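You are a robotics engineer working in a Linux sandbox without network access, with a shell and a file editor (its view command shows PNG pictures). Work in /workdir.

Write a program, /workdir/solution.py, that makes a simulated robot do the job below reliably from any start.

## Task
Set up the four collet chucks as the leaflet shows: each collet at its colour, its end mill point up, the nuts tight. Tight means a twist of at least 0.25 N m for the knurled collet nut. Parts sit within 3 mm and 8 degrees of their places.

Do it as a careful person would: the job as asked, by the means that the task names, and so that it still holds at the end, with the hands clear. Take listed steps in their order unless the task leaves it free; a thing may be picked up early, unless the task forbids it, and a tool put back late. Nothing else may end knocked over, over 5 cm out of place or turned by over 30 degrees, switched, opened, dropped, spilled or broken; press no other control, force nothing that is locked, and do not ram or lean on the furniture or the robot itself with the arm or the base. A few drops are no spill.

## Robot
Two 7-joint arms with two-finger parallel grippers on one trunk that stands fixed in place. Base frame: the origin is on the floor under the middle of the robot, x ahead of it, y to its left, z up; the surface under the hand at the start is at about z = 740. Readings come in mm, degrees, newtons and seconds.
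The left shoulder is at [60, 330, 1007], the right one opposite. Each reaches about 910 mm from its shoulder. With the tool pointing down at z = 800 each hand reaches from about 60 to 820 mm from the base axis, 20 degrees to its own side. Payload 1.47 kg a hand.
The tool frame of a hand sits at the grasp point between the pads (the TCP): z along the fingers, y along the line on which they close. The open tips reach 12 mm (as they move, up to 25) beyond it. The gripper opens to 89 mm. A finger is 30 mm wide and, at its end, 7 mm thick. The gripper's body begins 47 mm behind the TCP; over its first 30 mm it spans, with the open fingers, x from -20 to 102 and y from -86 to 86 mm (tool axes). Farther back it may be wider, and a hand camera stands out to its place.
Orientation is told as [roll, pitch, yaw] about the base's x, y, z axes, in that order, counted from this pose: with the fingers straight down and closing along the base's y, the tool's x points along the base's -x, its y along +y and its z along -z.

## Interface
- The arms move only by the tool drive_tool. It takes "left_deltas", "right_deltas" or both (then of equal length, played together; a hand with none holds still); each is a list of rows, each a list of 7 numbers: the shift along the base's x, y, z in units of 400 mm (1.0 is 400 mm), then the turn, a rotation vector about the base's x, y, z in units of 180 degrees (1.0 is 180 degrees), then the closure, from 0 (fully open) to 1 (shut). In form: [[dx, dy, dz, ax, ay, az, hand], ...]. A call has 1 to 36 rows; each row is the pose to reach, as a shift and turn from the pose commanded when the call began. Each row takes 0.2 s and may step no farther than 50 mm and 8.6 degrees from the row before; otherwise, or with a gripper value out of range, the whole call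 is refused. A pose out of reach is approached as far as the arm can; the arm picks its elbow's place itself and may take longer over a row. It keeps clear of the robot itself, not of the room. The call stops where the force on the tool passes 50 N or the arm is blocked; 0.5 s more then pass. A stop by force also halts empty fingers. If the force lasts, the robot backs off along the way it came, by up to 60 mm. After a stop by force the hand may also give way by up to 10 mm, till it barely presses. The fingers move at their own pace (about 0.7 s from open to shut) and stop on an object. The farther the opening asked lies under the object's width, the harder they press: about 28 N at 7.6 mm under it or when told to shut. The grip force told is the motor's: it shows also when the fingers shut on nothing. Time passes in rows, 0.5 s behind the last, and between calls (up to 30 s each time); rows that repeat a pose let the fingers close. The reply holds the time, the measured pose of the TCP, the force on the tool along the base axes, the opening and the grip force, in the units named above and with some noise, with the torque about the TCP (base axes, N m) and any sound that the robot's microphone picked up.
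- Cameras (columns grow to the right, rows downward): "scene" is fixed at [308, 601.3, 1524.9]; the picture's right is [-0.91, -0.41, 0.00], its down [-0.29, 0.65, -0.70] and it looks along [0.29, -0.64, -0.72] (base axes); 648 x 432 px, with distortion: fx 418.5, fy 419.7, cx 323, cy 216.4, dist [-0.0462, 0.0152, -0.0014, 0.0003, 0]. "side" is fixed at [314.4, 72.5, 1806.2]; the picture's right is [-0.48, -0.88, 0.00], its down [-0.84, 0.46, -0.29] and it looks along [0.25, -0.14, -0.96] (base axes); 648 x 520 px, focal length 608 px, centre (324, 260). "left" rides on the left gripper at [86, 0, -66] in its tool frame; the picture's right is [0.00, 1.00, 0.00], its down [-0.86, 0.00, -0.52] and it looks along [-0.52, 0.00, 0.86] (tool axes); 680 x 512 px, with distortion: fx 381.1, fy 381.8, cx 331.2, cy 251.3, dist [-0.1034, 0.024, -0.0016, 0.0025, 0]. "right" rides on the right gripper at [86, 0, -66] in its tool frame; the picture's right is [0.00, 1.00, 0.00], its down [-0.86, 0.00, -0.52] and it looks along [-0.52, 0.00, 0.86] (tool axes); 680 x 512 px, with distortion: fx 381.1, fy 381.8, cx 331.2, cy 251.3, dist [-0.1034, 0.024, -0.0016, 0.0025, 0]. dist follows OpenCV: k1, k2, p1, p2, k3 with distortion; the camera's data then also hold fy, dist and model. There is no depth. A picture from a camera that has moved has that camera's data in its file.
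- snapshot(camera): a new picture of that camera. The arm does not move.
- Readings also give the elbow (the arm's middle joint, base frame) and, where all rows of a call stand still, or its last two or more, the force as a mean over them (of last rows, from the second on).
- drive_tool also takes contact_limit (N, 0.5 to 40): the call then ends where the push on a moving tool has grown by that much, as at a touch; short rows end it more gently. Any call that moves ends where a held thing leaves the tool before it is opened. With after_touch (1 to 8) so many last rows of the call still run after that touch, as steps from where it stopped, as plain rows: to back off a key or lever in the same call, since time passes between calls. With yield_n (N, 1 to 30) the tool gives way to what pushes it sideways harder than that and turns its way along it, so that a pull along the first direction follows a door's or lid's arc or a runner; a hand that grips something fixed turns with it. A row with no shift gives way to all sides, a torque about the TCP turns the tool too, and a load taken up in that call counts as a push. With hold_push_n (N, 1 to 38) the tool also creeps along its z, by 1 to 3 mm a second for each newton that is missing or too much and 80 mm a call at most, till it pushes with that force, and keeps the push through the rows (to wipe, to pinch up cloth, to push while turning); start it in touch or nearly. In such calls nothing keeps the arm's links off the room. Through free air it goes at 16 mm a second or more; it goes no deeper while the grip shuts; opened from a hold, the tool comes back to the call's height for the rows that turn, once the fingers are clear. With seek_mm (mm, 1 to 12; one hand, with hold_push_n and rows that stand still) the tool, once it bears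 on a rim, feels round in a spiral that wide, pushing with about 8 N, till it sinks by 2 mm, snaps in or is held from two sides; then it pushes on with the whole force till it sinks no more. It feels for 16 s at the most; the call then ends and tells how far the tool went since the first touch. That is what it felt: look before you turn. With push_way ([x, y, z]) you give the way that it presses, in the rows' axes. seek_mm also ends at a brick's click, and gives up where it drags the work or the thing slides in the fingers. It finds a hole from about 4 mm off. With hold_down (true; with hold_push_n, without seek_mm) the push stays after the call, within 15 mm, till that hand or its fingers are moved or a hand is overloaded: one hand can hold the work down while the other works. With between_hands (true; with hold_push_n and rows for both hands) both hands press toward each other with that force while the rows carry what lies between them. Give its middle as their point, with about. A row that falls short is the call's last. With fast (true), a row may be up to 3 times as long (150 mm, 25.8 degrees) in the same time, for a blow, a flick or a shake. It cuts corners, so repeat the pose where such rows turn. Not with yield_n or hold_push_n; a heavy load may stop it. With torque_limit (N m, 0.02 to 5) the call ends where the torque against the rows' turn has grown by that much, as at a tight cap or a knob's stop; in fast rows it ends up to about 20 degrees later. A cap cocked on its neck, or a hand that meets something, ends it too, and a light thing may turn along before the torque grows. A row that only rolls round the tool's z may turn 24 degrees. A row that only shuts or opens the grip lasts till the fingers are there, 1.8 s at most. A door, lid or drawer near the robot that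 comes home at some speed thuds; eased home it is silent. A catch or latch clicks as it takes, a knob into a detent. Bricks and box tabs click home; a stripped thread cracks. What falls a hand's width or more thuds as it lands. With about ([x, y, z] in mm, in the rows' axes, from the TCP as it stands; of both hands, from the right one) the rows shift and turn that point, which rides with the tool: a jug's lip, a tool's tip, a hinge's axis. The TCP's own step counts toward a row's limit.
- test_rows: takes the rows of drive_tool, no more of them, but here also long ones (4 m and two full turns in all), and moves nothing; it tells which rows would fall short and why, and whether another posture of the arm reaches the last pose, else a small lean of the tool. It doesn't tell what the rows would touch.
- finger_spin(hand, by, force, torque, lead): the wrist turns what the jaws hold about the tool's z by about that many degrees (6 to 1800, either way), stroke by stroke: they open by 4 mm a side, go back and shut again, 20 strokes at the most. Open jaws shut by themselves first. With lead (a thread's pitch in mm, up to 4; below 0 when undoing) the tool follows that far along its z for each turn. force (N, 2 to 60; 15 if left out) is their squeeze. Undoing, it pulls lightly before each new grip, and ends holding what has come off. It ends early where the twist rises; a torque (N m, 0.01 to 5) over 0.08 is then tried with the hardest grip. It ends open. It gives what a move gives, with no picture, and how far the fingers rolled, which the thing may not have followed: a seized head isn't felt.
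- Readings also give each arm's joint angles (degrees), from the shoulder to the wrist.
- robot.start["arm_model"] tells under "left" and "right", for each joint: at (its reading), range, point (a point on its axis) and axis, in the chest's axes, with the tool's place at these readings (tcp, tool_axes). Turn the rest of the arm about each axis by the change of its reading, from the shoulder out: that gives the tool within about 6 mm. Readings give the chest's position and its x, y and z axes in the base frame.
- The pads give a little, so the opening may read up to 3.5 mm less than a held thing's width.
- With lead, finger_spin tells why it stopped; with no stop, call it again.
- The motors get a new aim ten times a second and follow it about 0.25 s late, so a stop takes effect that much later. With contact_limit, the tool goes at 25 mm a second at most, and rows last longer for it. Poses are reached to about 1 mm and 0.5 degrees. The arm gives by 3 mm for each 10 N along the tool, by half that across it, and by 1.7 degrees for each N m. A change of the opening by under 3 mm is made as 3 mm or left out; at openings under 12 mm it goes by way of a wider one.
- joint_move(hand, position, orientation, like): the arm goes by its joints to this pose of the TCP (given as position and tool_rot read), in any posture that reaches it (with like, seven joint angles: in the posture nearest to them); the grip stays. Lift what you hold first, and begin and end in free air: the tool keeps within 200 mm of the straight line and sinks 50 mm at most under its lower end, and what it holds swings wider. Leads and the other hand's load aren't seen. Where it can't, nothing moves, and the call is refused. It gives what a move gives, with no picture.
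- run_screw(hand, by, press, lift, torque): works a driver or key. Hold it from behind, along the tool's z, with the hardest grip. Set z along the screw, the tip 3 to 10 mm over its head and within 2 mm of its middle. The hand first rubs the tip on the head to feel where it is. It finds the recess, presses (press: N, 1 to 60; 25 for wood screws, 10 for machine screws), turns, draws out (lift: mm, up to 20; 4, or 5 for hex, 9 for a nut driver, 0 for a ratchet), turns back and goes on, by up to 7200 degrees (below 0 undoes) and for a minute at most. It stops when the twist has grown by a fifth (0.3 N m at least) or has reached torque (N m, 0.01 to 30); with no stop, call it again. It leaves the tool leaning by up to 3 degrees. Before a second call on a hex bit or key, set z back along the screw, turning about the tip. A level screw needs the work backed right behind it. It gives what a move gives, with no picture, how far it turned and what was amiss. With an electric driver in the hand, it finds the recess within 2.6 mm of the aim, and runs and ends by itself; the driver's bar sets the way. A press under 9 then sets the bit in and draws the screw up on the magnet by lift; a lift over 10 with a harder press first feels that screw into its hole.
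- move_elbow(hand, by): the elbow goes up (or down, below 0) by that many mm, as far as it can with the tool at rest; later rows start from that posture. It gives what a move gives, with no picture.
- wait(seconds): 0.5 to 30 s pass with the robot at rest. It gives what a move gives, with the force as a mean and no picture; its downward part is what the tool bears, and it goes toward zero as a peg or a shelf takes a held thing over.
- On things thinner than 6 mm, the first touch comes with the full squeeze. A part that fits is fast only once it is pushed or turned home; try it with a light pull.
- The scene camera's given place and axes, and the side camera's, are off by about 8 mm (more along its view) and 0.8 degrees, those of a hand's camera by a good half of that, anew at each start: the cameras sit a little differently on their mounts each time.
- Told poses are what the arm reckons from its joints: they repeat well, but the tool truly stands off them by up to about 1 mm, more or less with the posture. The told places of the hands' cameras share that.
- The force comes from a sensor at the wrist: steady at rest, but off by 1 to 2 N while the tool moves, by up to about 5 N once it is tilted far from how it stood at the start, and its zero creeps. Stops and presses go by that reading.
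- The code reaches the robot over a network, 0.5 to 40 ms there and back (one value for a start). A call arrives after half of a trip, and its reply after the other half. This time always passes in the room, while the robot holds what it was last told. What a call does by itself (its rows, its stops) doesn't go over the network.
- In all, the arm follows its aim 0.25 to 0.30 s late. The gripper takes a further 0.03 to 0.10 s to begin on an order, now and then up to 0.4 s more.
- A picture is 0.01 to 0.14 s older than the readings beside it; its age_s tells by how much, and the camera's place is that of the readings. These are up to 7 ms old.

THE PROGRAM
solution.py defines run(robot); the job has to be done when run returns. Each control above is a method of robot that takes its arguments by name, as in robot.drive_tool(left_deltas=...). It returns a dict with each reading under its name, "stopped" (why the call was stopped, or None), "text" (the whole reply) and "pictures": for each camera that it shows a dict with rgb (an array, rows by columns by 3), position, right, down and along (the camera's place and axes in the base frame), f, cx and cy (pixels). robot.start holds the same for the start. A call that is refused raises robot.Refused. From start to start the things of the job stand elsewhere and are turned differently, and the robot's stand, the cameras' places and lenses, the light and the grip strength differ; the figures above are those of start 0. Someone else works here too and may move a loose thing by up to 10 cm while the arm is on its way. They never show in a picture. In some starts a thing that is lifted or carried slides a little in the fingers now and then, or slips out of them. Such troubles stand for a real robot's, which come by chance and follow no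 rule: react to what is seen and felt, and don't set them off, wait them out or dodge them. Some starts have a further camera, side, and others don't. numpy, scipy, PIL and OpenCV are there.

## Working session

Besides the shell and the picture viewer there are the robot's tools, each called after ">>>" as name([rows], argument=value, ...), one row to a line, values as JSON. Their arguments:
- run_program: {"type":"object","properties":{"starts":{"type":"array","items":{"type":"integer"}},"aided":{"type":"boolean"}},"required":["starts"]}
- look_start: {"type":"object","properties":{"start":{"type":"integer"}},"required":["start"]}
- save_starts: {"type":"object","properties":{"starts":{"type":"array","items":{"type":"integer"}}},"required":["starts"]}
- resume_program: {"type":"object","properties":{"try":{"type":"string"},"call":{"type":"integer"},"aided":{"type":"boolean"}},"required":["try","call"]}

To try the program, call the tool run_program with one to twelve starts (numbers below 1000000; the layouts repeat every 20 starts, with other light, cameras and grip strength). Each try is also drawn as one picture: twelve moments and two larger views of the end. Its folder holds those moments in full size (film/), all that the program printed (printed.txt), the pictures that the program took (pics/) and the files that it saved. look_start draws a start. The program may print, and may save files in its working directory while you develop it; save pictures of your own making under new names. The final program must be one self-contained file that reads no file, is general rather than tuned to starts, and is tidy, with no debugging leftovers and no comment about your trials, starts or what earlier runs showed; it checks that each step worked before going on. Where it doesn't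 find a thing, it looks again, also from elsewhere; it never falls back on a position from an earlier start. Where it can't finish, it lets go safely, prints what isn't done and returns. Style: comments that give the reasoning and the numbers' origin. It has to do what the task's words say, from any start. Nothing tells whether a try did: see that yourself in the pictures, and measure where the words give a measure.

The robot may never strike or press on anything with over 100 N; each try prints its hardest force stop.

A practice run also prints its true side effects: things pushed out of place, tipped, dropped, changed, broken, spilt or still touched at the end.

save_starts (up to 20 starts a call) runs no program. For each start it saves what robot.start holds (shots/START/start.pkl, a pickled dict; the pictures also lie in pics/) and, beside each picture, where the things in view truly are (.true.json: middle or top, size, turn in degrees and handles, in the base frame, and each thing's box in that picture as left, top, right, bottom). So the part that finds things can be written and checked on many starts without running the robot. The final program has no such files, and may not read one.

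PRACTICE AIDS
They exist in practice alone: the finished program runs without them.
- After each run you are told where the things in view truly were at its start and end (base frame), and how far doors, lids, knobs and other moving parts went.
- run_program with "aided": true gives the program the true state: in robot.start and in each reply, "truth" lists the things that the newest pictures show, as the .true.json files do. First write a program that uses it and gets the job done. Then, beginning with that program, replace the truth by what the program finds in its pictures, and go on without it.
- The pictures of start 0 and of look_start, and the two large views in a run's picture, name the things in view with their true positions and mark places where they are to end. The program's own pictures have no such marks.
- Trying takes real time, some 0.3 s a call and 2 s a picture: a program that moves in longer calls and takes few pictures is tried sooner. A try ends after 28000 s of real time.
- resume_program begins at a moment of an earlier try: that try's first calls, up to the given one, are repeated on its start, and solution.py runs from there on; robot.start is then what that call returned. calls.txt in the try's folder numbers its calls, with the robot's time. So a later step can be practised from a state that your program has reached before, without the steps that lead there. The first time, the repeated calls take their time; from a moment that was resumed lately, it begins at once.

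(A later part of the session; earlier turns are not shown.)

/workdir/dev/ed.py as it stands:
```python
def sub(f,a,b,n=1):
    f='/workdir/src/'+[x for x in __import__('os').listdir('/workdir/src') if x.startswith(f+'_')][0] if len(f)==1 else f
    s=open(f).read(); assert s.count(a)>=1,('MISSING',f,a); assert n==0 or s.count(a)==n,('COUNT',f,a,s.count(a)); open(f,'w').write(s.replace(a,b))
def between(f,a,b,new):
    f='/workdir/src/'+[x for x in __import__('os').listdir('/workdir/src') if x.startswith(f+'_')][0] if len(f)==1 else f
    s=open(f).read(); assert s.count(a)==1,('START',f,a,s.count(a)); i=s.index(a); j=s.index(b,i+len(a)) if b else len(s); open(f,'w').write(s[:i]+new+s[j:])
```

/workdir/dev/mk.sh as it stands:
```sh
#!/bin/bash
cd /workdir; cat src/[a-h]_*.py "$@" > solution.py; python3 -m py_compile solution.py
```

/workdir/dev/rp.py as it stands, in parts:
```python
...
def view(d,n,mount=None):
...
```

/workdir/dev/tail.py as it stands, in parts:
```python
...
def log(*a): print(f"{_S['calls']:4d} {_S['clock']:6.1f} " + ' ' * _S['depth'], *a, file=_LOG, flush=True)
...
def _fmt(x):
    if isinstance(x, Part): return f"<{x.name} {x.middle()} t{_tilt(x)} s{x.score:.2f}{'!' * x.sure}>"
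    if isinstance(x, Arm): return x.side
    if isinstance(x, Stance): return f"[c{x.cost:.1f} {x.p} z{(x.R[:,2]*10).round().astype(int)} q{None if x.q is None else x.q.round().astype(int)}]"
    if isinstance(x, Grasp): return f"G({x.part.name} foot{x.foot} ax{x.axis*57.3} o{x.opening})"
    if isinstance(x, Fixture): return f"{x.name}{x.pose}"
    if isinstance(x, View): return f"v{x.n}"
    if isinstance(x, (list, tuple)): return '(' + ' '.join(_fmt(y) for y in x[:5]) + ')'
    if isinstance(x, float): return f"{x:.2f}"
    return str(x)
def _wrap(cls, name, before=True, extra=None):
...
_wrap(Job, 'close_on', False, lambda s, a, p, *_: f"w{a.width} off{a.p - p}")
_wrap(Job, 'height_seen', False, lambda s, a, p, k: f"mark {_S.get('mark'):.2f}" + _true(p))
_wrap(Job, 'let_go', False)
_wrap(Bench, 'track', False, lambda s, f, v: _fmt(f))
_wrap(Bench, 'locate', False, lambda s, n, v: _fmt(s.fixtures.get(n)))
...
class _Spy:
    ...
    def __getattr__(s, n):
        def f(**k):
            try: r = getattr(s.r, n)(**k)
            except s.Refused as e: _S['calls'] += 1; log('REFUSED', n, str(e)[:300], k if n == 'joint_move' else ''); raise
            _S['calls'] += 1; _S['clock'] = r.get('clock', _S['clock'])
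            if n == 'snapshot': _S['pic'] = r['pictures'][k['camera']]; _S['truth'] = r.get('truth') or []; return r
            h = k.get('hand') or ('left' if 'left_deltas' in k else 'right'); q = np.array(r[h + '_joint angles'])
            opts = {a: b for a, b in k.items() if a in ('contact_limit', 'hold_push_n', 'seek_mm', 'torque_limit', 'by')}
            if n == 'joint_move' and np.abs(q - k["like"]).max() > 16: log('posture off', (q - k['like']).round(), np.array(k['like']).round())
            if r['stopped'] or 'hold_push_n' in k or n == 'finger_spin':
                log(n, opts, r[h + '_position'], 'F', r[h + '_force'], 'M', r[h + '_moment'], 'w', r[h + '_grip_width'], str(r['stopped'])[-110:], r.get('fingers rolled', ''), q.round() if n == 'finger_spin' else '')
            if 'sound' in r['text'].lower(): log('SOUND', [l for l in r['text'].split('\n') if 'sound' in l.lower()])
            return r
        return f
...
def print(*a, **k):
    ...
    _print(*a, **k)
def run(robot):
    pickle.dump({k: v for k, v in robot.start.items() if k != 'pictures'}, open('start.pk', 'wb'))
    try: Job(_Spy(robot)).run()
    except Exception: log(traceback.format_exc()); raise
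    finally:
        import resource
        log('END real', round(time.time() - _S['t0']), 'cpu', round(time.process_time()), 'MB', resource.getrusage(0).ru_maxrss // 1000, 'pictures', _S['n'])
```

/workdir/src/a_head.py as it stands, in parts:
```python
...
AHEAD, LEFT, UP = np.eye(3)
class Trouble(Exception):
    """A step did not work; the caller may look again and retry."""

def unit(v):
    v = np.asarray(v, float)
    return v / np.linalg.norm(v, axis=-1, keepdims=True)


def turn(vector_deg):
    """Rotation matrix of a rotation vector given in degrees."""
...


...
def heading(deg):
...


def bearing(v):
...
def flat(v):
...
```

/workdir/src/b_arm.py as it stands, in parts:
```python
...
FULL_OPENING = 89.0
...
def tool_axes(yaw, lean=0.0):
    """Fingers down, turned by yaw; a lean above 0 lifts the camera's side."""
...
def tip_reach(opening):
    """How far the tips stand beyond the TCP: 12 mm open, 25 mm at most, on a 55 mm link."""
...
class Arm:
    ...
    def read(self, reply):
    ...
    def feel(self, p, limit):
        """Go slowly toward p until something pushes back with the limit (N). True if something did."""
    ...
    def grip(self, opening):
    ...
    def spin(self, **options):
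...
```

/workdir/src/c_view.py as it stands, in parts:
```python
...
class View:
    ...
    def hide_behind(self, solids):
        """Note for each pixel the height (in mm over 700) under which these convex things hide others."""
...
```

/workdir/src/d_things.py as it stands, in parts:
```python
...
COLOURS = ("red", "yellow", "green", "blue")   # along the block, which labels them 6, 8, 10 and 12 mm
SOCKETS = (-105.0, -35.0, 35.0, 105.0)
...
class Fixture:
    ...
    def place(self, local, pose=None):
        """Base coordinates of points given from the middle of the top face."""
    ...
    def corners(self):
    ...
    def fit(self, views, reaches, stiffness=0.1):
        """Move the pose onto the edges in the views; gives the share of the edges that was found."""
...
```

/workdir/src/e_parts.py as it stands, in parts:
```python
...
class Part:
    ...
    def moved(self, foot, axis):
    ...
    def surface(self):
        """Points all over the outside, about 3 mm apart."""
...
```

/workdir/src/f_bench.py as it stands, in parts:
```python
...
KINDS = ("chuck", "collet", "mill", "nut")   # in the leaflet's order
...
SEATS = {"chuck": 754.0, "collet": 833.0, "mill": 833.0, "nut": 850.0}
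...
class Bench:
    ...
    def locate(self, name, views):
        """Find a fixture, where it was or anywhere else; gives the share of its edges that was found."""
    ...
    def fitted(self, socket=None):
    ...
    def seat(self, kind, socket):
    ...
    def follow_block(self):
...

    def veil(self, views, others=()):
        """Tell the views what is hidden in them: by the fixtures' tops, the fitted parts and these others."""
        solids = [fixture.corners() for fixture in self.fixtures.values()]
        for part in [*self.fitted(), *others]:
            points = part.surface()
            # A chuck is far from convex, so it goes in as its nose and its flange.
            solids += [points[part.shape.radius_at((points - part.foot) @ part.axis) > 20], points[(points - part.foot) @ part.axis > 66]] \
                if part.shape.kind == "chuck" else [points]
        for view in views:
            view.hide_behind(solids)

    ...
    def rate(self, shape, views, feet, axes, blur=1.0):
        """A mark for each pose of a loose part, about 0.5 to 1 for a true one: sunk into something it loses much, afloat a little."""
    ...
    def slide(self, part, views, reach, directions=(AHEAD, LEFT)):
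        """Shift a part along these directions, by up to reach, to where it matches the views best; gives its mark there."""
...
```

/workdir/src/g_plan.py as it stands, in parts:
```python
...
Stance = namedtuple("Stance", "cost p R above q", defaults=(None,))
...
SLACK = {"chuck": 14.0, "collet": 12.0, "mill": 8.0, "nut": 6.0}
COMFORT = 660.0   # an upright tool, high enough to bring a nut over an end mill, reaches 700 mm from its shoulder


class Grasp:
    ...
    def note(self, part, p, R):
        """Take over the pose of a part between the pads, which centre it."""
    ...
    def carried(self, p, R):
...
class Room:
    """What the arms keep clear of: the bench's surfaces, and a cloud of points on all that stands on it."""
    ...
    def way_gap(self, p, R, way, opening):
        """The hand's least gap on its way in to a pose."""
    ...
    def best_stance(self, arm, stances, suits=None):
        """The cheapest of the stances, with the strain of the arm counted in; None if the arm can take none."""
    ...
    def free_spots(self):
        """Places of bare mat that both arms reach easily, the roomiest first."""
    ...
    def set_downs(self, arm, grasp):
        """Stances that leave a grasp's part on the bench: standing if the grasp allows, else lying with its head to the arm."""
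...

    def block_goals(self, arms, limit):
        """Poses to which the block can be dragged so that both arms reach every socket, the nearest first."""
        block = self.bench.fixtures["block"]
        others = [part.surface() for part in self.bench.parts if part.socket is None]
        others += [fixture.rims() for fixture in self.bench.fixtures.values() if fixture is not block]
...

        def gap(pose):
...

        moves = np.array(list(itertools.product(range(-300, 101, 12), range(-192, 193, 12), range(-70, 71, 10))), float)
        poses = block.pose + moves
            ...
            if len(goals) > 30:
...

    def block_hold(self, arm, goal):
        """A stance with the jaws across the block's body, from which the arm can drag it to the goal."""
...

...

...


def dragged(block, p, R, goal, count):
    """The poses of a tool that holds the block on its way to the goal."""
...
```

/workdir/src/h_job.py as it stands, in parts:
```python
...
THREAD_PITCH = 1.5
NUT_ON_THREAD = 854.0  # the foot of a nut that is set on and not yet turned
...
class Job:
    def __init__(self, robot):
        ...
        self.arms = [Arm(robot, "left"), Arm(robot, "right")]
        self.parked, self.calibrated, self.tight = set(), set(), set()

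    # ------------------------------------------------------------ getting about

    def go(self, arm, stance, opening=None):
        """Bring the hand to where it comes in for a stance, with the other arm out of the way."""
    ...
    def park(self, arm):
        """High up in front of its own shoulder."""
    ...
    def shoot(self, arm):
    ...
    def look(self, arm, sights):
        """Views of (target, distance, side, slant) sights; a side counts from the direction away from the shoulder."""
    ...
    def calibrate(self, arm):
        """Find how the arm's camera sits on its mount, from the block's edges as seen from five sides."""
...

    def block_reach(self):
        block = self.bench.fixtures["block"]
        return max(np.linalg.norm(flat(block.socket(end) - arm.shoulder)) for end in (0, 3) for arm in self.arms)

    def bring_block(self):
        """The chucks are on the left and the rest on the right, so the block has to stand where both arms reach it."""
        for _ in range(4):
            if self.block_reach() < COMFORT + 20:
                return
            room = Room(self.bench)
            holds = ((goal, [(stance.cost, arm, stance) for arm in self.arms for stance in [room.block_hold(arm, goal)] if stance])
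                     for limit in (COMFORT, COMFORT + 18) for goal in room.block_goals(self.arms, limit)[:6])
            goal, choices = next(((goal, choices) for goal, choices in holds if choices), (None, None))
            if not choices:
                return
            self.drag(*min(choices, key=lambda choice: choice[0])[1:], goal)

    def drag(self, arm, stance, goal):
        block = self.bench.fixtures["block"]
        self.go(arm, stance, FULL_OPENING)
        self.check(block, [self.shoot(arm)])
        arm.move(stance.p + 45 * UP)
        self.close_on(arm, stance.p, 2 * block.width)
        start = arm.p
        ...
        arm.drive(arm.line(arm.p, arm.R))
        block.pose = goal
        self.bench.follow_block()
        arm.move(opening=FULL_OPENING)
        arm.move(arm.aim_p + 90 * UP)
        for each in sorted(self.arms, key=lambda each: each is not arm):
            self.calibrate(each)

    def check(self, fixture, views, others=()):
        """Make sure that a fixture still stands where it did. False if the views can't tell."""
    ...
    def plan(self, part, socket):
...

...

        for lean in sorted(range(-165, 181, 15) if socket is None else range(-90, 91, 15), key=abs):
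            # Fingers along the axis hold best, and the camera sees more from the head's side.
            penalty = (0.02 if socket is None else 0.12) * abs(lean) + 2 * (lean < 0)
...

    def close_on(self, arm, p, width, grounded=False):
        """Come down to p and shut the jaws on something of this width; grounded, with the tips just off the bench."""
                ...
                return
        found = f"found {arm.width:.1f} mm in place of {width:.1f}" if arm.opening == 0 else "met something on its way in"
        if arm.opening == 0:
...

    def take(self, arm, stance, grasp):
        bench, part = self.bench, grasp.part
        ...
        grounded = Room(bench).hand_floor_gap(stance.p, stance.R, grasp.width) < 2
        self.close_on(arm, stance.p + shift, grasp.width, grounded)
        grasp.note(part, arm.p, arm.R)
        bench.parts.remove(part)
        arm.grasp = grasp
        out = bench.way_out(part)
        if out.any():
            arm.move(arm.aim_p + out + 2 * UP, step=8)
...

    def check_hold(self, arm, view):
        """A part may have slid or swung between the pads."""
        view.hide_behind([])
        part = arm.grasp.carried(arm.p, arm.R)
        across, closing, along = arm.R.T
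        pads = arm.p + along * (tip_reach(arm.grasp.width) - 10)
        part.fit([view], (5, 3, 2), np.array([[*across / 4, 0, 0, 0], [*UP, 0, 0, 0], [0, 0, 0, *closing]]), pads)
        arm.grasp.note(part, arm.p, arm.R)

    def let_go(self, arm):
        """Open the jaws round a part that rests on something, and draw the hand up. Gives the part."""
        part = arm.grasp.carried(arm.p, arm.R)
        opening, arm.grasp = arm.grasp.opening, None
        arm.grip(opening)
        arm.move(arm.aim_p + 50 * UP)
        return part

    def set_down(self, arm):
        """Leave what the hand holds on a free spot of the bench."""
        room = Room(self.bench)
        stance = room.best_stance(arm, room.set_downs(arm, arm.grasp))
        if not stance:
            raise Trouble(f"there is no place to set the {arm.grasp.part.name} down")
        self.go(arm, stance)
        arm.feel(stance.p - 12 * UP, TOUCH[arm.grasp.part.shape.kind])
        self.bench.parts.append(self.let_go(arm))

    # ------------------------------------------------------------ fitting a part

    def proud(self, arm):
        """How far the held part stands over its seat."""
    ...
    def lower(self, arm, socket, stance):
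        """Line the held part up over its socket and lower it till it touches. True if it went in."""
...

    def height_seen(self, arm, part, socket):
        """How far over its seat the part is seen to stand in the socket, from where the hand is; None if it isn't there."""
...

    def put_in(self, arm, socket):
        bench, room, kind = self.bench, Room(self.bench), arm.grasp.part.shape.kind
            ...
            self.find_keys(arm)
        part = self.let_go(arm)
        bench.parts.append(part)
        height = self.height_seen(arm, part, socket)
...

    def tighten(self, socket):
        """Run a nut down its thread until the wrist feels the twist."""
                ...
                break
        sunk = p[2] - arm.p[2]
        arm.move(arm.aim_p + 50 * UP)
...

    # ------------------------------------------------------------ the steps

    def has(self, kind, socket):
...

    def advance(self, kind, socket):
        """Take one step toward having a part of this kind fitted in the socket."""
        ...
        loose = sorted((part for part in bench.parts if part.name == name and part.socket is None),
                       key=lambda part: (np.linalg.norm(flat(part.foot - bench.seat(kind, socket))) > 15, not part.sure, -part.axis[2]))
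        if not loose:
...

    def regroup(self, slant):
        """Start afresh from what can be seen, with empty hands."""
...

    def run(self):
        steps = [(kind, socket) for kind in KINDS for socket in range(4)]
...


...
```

View /workdir/dev/v.png

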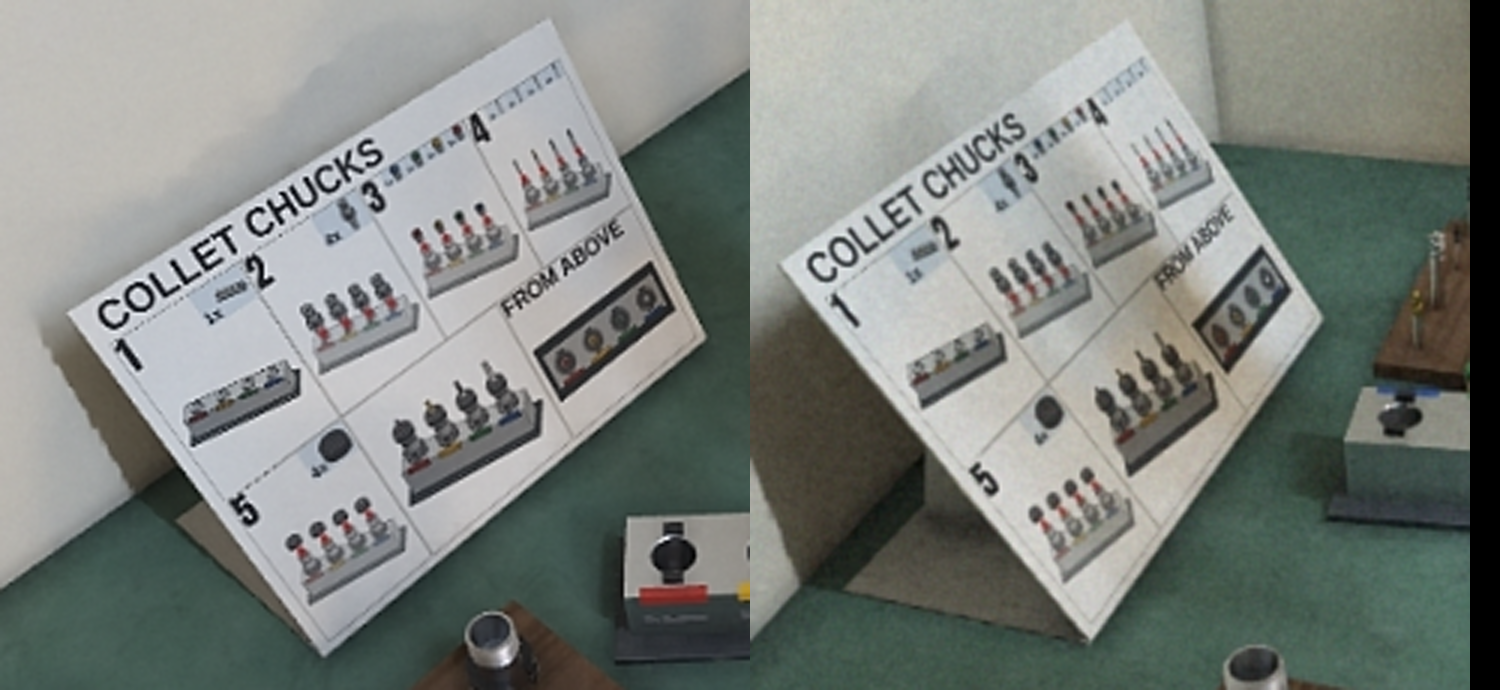

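```bash
cd /workdir && python3 - <<'EOF'
exec(open('dev/ed.py').read())
# ---- block: limited drag
sub('g','''COMFORT = 660.0   # an upright tool, high enough to bring a nut over an end mill, reaches 700 mm from its shoulder
''','''# A nut is turned with the tool upright, which at that height reaches 705 mm from its shoulder at full stretch.
COMFORT = 682.0
LEEWAY = 44.0   # the block may be drawn nearer by this much; the task allows 50 mm
''')
between('g','''    def block_goals(self, arms, limit):''','''        block = self.bench.fixtures["block"]
        others = [part''','''    def block_goals(self, arms, home):
        """Poses near its home to which the block can be dragged to bring its sockets nearer, the best first."""
''')
between('g','''        moves = np.array(list(itertools.product(range(-300''','''    def block_hold''','''        moves = np.array([(*(length * heading(angle))[:2], yaw) for length in (LEEWAY / 2, 0.75 * LEEWAY, LEEWAY)
                          for angle in range(90, 271, 10) for yaw in range(-20, 21, 5)])
        least, now, goals = min(gap(block.pose) - 1.5, 8), stretch(block, block.pose, arms), []
        for pose in home + moves:
            reach, move = stretch(block, pose, arms), pose - block.pose
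            if reach < now - 4 and all(gap(block.pose + move * share) > least for share in np.linspace(0.1, 1, 6)):
                goals.append((max(reach, COMFORT - 25) + 0.1 * np.linalg.norm(move[:2]) + 1.5 * abs(move[2]) + max(25 - gap(pose), 0), pose))
        return [pose for _, pose in sorted(goals, key=lambda goal: goal[0])]

''')
sub('g','''def dragged(block''','''def stretch(block, pose, arms):
    """With the block at this pose: how far its least handy socket is from the nearer shoulder."""
    return max(min(np.linalg.norm(flat(block.place([x, 0, 0], pose) - arm.shoulder)) for arm in arms) for x in SOCKETS)


def dragged(block''')
between('h','''    def block_reach(self):''','''    def drag(''','''    def bring_block(self):
        """Draw the block nearer if a socket is beyond both arms. It slides in the jaws on the way, so this may take a few goes."""
        block = self.bench.fixtures["block"]
        if self.block_home is None:
            self.block_home = block.pose
        for _ in range(5):
            if stretch(block, block.pose, self.arms) < COMFORT:
                return
            room = Room(self.bench)
            holds = ((goal, [(stance.cost + (arm in self.parked), arm, stance) for arm in self.arms
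                             for stance in [room.block_hold(arm, goal)] if stance])
                     for goal in room.block_goals(self.arms, self.block_home)[:6])
            goal, choices = next(((goal, choices) for goal, choices in holds if choices), (None, None))
            if not choices:
                return
            self.drag(*min(choices, key=lambda choice: choice[0])[1:], goal)
            block = self.bench.fixtures["block"]

''')
sub('h','''        block.pose = goal
        self.bench.follow_block()
        arm.move(opening=FULL_OPENING)
        arm.move(arm.aim_p + 90 * UP)
        for each in sorted(self.arms, key=lambda each: each is not arm):
            self.calibrate(each)
''','''        block.pose = goal
        arm.move(opening=FULL_OPENING)
        arm.move(arm.aim_p + 90 * UP)
        if self.bench.locate("block", self.look(arm, [(block.place([0, 0, 0]), 250, side, 20) for side in (-100, 100)])) < 0.5:
            raise Trouble("the block isn't seen after the drag")
''')
sub('h','''        self.parked, self.calibrated, self.tight = set(), set(), set()
''','''        self.parked, self.calibrated, self.tight = set(), set(), set()
        self.block_home = None
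''')
# ---- holding
between('h','''    def check_hold(self''','''    def let_go''','''    def check_hold(self, arm, view):
        """A part may have slid or swung between the pads. One view is no finer than the grasp's own record,
        so that stands unless the picture clearly speaks against it."""
        view.hide_behind([])
        part = arm.grasp.carried(arm.p, arm.R)
        across, closing, along = arm.R.T
        pads = arm.p + along * (tip_reach(arm.grasp.width) - 10)
        moves = np.array(list(itertools.product((0, -3, 3), (0, -2, -4, -6, -9, -12, 3), range(-24, 25, 3))), float)
        tilts = np.array([turn(closing * angle) for angle in moves[:, 2]])
        feet, axes = pads + moves[:, :2] @ [across, UP] + tilts @ (part.foot - pads), tilts @ part.axis
        best = np.argmax(part.shape.rate([view], feet, axes, 2.0) - np.abs(moves) @ [0.01, 0.004, 0.003])
        slid = part.moved(feet[best], axes[best])
        slid.fit([view], (3, 2, 1.5), np.array([[*across / 4, 0, 0, 0], [*UP, 0, 0, 0], [0, 0, 0, *closing]]), pads)
        before, after = part.shape.rate([view], np.array([part.foot, slid.foot]), np.array([part.axis, slid.axis]), 1.0)
        if after > before + 0.1:
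            arm.grasp.note(slid, arm.p, arm.R)
        return before, after

''')
# ---- seat check
between('h','''    def height_seen(self''','''    def put_in''','''    def height_seen(self, arm, part, socket, expected=0.0):
        """How far over its seat the part is seen to stand in the socket; None if it isn't there.
        Unless all looks right from where the hand is, two slanting views decide."""
        bench, block, kind = self.bench, self.bench.fixtures["block"], part.shape.kind
        across = block.pose[2] + 90 - bearing(block.socket(socket) - arm.shoulder)
        sights = [(bench.seat(kind, socket) + 0.8 * part.shape.length * UP, 190, across + side, 45) for side in (0, 180)]
        for closely in (False, True):
            views = self.look(arm, sights) if closely else [self.shoot(arm)]
            part.foot, part.axis = bench.seat(kind, socket), UP
            self.check(block, views, [part])
            bench.veil(views, but=part)
            part.foot = bench.seat(kind, socket) + 4.5 * UP
            mark = bench.slide(part, views, 7.5, [UP])
            height = part.foot[2] - SEATS[kind]
            if mark > 0.27 and abs(height - expected) < 2:
                break
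        return height if mark > 0.2 else None

''')
sub('f','''    def veil(self, views, others=()):
        """Tell the views what is hidden in them: by the fixtures' tops, the fitted parts and these others."""
        solids = [fixture.corners() for fixture in self.fixtures.values()]
        for part in [*self.fitted(), *others]:
''','''    def veil(self, views, others=(), but=None):
        """Tell the views what is hidden in them: by the fixtures' tops, the fitted parts but one, and these others."""
        solids = [fixture.corners() for fixture in self.fixtures.values()]
        for part in [*(part for part in self.fitted() if part is not but), *others]:
''')
between('h','''        part = self.let_go(arm)
        bench.parts.append(part)''','''    def tighten''','''        expected = max(self.proud(arm), 0) if kind == "chuck" else (NUT_ON_THREAD - SEATS["nut"]) * (kind == "nut")
        part = self.let_go(arm)
        bench.parts.append(part)
        height = self.height_seen(arm, part, socket, expected)
        if height is None:
            raise Trouble(f"the {kind} isn't seen in the {COLOURS[socket]} socket")
        part.sure = True
        if height < 3 + expected * (kind == "nut"):   # else it is taken and put in once more
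            part.socket, part.foot = socket, bench.seat(kind, socket)

''')
between('h','''        sunk = p[2] - arm.p[2]''','''    # ------------------------------------------------------------ the steps''','''        arm.move(arm.aim_p + 50 * UP)
        height = self.height_seen(arm, nut, socket)
        if stop and "torque asked" in stop and height is not None and height < 2:
            nut.foot = bench.seat("nut", socket)
            self.tight.add(socket)
            return
        if stop and height is not None:   # tight before it was down, so it is crossed and has to come off again
            self.go(arm, stance, opening)
            self.close_on(arm, p, hold.width)
            arm.spin(by=-1400, force=40, lead=-THREAD_PITCH)
            arm.grip(opening)
            arm.move(arm.aim_p + 50 * UP)
        nut.socket = None
        raise Trouble(f"the {COLOURS[socket]} nut didn't come down tight")

''')
# ---- planning and the loop
sub('h','''        for lean in sorted(range(-165, 181, 15) if socket is None else range(-90, 91, 15), key=abs):
''','''        leans = range(-165, 181, 15) if socket is None else range(-90, 91, 15)
        if part.name == "chuck" and socket is not None and self.stands_in(part, socket):
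            leans = [0]   # only an upright hand can turn it onto its keys
        for lean in sorted(leans, key=abs):
''')
sub('h','''    def advance(self''','''    def stands_in(self, part, socket):
        return part.axis[2] > 0.9 and np.linalg.norm(part.foot - self.bench.seat(part.shape.kind, socket)) < 15

    def advance(self''')
sub('h','''(np.linalg.norm(flat(part.foot - bench.seat(kind, socket))) > 15, not''','''(not self.stands_in(part, socket), not''')
sub('h','''        self.close_on(arm, stance.p + shift, grasp.width, grounded)
''','''        try:
            self.close_on(arm, stance.p + shift, grasp.width, grounded)
        except Misfit:
            bench.ghosts.append(part)
            raise
''')
between('h','''        found = f"found {arm.width''','''    def take(''','''            found = arm.width
            arm.grip(min(max(width, found) + 12, FULL_OPENING))
            arm.move(came_from)
            raise Misfit(f"the {arm.side} hand found {found:.1f} mm in place of {width:.1f}")
        arm.move(came_from)
        raise Trouble(f"the {arm.side} hand met something on its way in")

''')
sub('a','''def unit(v):''','''class Misfit(Trouble):
    """The jaws shut on something other than what the pictures promised."""


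def unit(v):''')
between('h','''        stance = room.best_stance(arm, room.set_downs(arm, arm.grasp))''','''        self.go(arm, stance)
        arm.feel(stance.p - 12''','''        stance = room.best_stance(arm, room.set_downs(arm, arm.grasp)) or room.best_stance(arm, room.set_downs_anyhow(arm.grasp))
        if not stance:
            raise Trouble(f"there is no place to set the {arm.grasp.part.name} down")
''')
sub('g','''    def block_goals(''','''    def set_downs_anyhow(self, grasp):
        """Stances with the fingers straight down in which they or their load just touch the bench."""
        stances = []
        for spot, yaw in itertools.product(self.free_spots(), range(0, 360, 45)):
            R = tool_axes(yaw)
            p = spot + max(-grasp.carried(np.zeros(3), R).surface()[:, 2].min(), tip_reach(grasp.width)) * UP
            stances.append(Stance(self.FAR - self.way_gap(p, R, UP, grasp.opening), p, R, p + 40 * UP))
        return stances

    def block_goals(''')
between('h','''    def run(self):''','''def run(robot):''','''    def done(self, kind, socket):
        return socket in self.tight if kind == "nut" else self.has(kind, socket)

    def work_on(self, kind, socket):
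        """Carry one of the leaflet's steps through, looking afresh after every mishap. False if it has to be given up."""
        mishaps = 0
        for _ in range(16):
            try:
                if self.stale:
                    self.regroup(slant=25 * (mishaps // 2 % 2))
                    self.stale = False
                self.advance(kind, socket)
            except (Trouble, self.robot.Refused) as trouble:
                print(f"{kind} for the {COLOURS[socket]} socket: {trouble}; looking again")
                mishaps, self.stale = mishaps + 1, True
            if self.done(kind, socket) or mishaps > 6:
                break
        return self.done(kind, socket)

    def withdraw(self):
        """Leave the bench with empty hands."""
        for arm in self.arms:
            try:
                if arm.grasp:
                    self.set_down(arm)
                if arm not in self.parked:
                    self.park(arm)
            except (Trouble, self.robot.Refused) as trouble:
                print(f"while withdrawing: {trouble}")

    def run(self):
        left_undone = {}
        for kind, socket in itertools.product(KINDS, range(4)):
            if socket not in left_undone and not self.work_on(kind, socket):
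                left_undone[socket] = kind
        self.withdraw()
        for socket, kind in left_undone.items():
            print(f"Not done: the {COLOURS[socket]} chuck, from its {kind} on.")
        if not left_undone:
            print("All four chucks are set up.")


''')
sub('h','''        self.block_home = None
''','''        self.block_home = None
        self.stale = True   # whether the bench has to be looked over before the next step
''')
sub('/workdir/dev/tail.py','''lambda s, a, p, k: f"mark''','''lambda s, a, p, *k: f"mark''')
sub('/workdir/dev/tail.py','''            if 'sound' in r['text'].lower(): log('SOUND', [l for l in r['text'].split('\\n') if 'sound' in l.lower()])''','''            odd = {a: b for a, b in r.items() if not a.startswith(('left_', 'right_', 'chest')) and a not in ('clock', 'text', 'stopped', 'pictures', 'truth', 'fingers rolled', 'strokes')}
            if odd: log('ODD', str(odd)[:300])''')
sub('/workdir/dev/tail.py','''_wrap(Job, 'let_go', False)''','''_wrap(Job, 'let_go', False)
_wrap(Job, 'bring_block', False, lambda s: f"stretch {stretch(s.bench.fixtures['block'], s.bench.fixtures['block'].pose, s.arms):.0f} moved {s.bench.fixtures['block'].pose - s.block_home}")''')
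sub('/workdir/dev/tail.py','''    if isinstance(x, float): return''','''    if isinstance(x, (float, np.floating)): return''')
EOF
dev/mk.sh dev/tail.py; sed -n '/def close_on/,/def take/p' src/h_job.py; rm -rf runs/015_*/pics
```

```text
    def close_on(self, arm, p, width, grounded=False):
        """Come down to p and shut the jaws on something of this width; grounded, with the tips just off the bench."""
        came_from = arm.aim_p
        touched = arm.feel(p - 4 * UP * grounded, 3.5)
        if np.linalg.norm(arm.p - p) < 4:
            if touched:
                arm.move(arm.p + 0.6 * UP)
            arm.grip(0)
            # The pads give a little, but the end mills differ by only 2 mm.
            if -(0.9 if width < 15 else 3.5) < arm.width - width < (0.9 if width < 15 else 1.5):
                return
            found = arm.width
            arm.grip(min(max(width, found) + 12, FULL_OPENING))
            arm.move(came_from)
            raise Misfit(f"the {arm.side} hand found {found:.1f} mm in place of {width:.1f}")
        arm.move(came_from)
        raise Trouble(f"the {arm.side} hand met something on its way in")

    def take(self, arm, stance, grasp):
```

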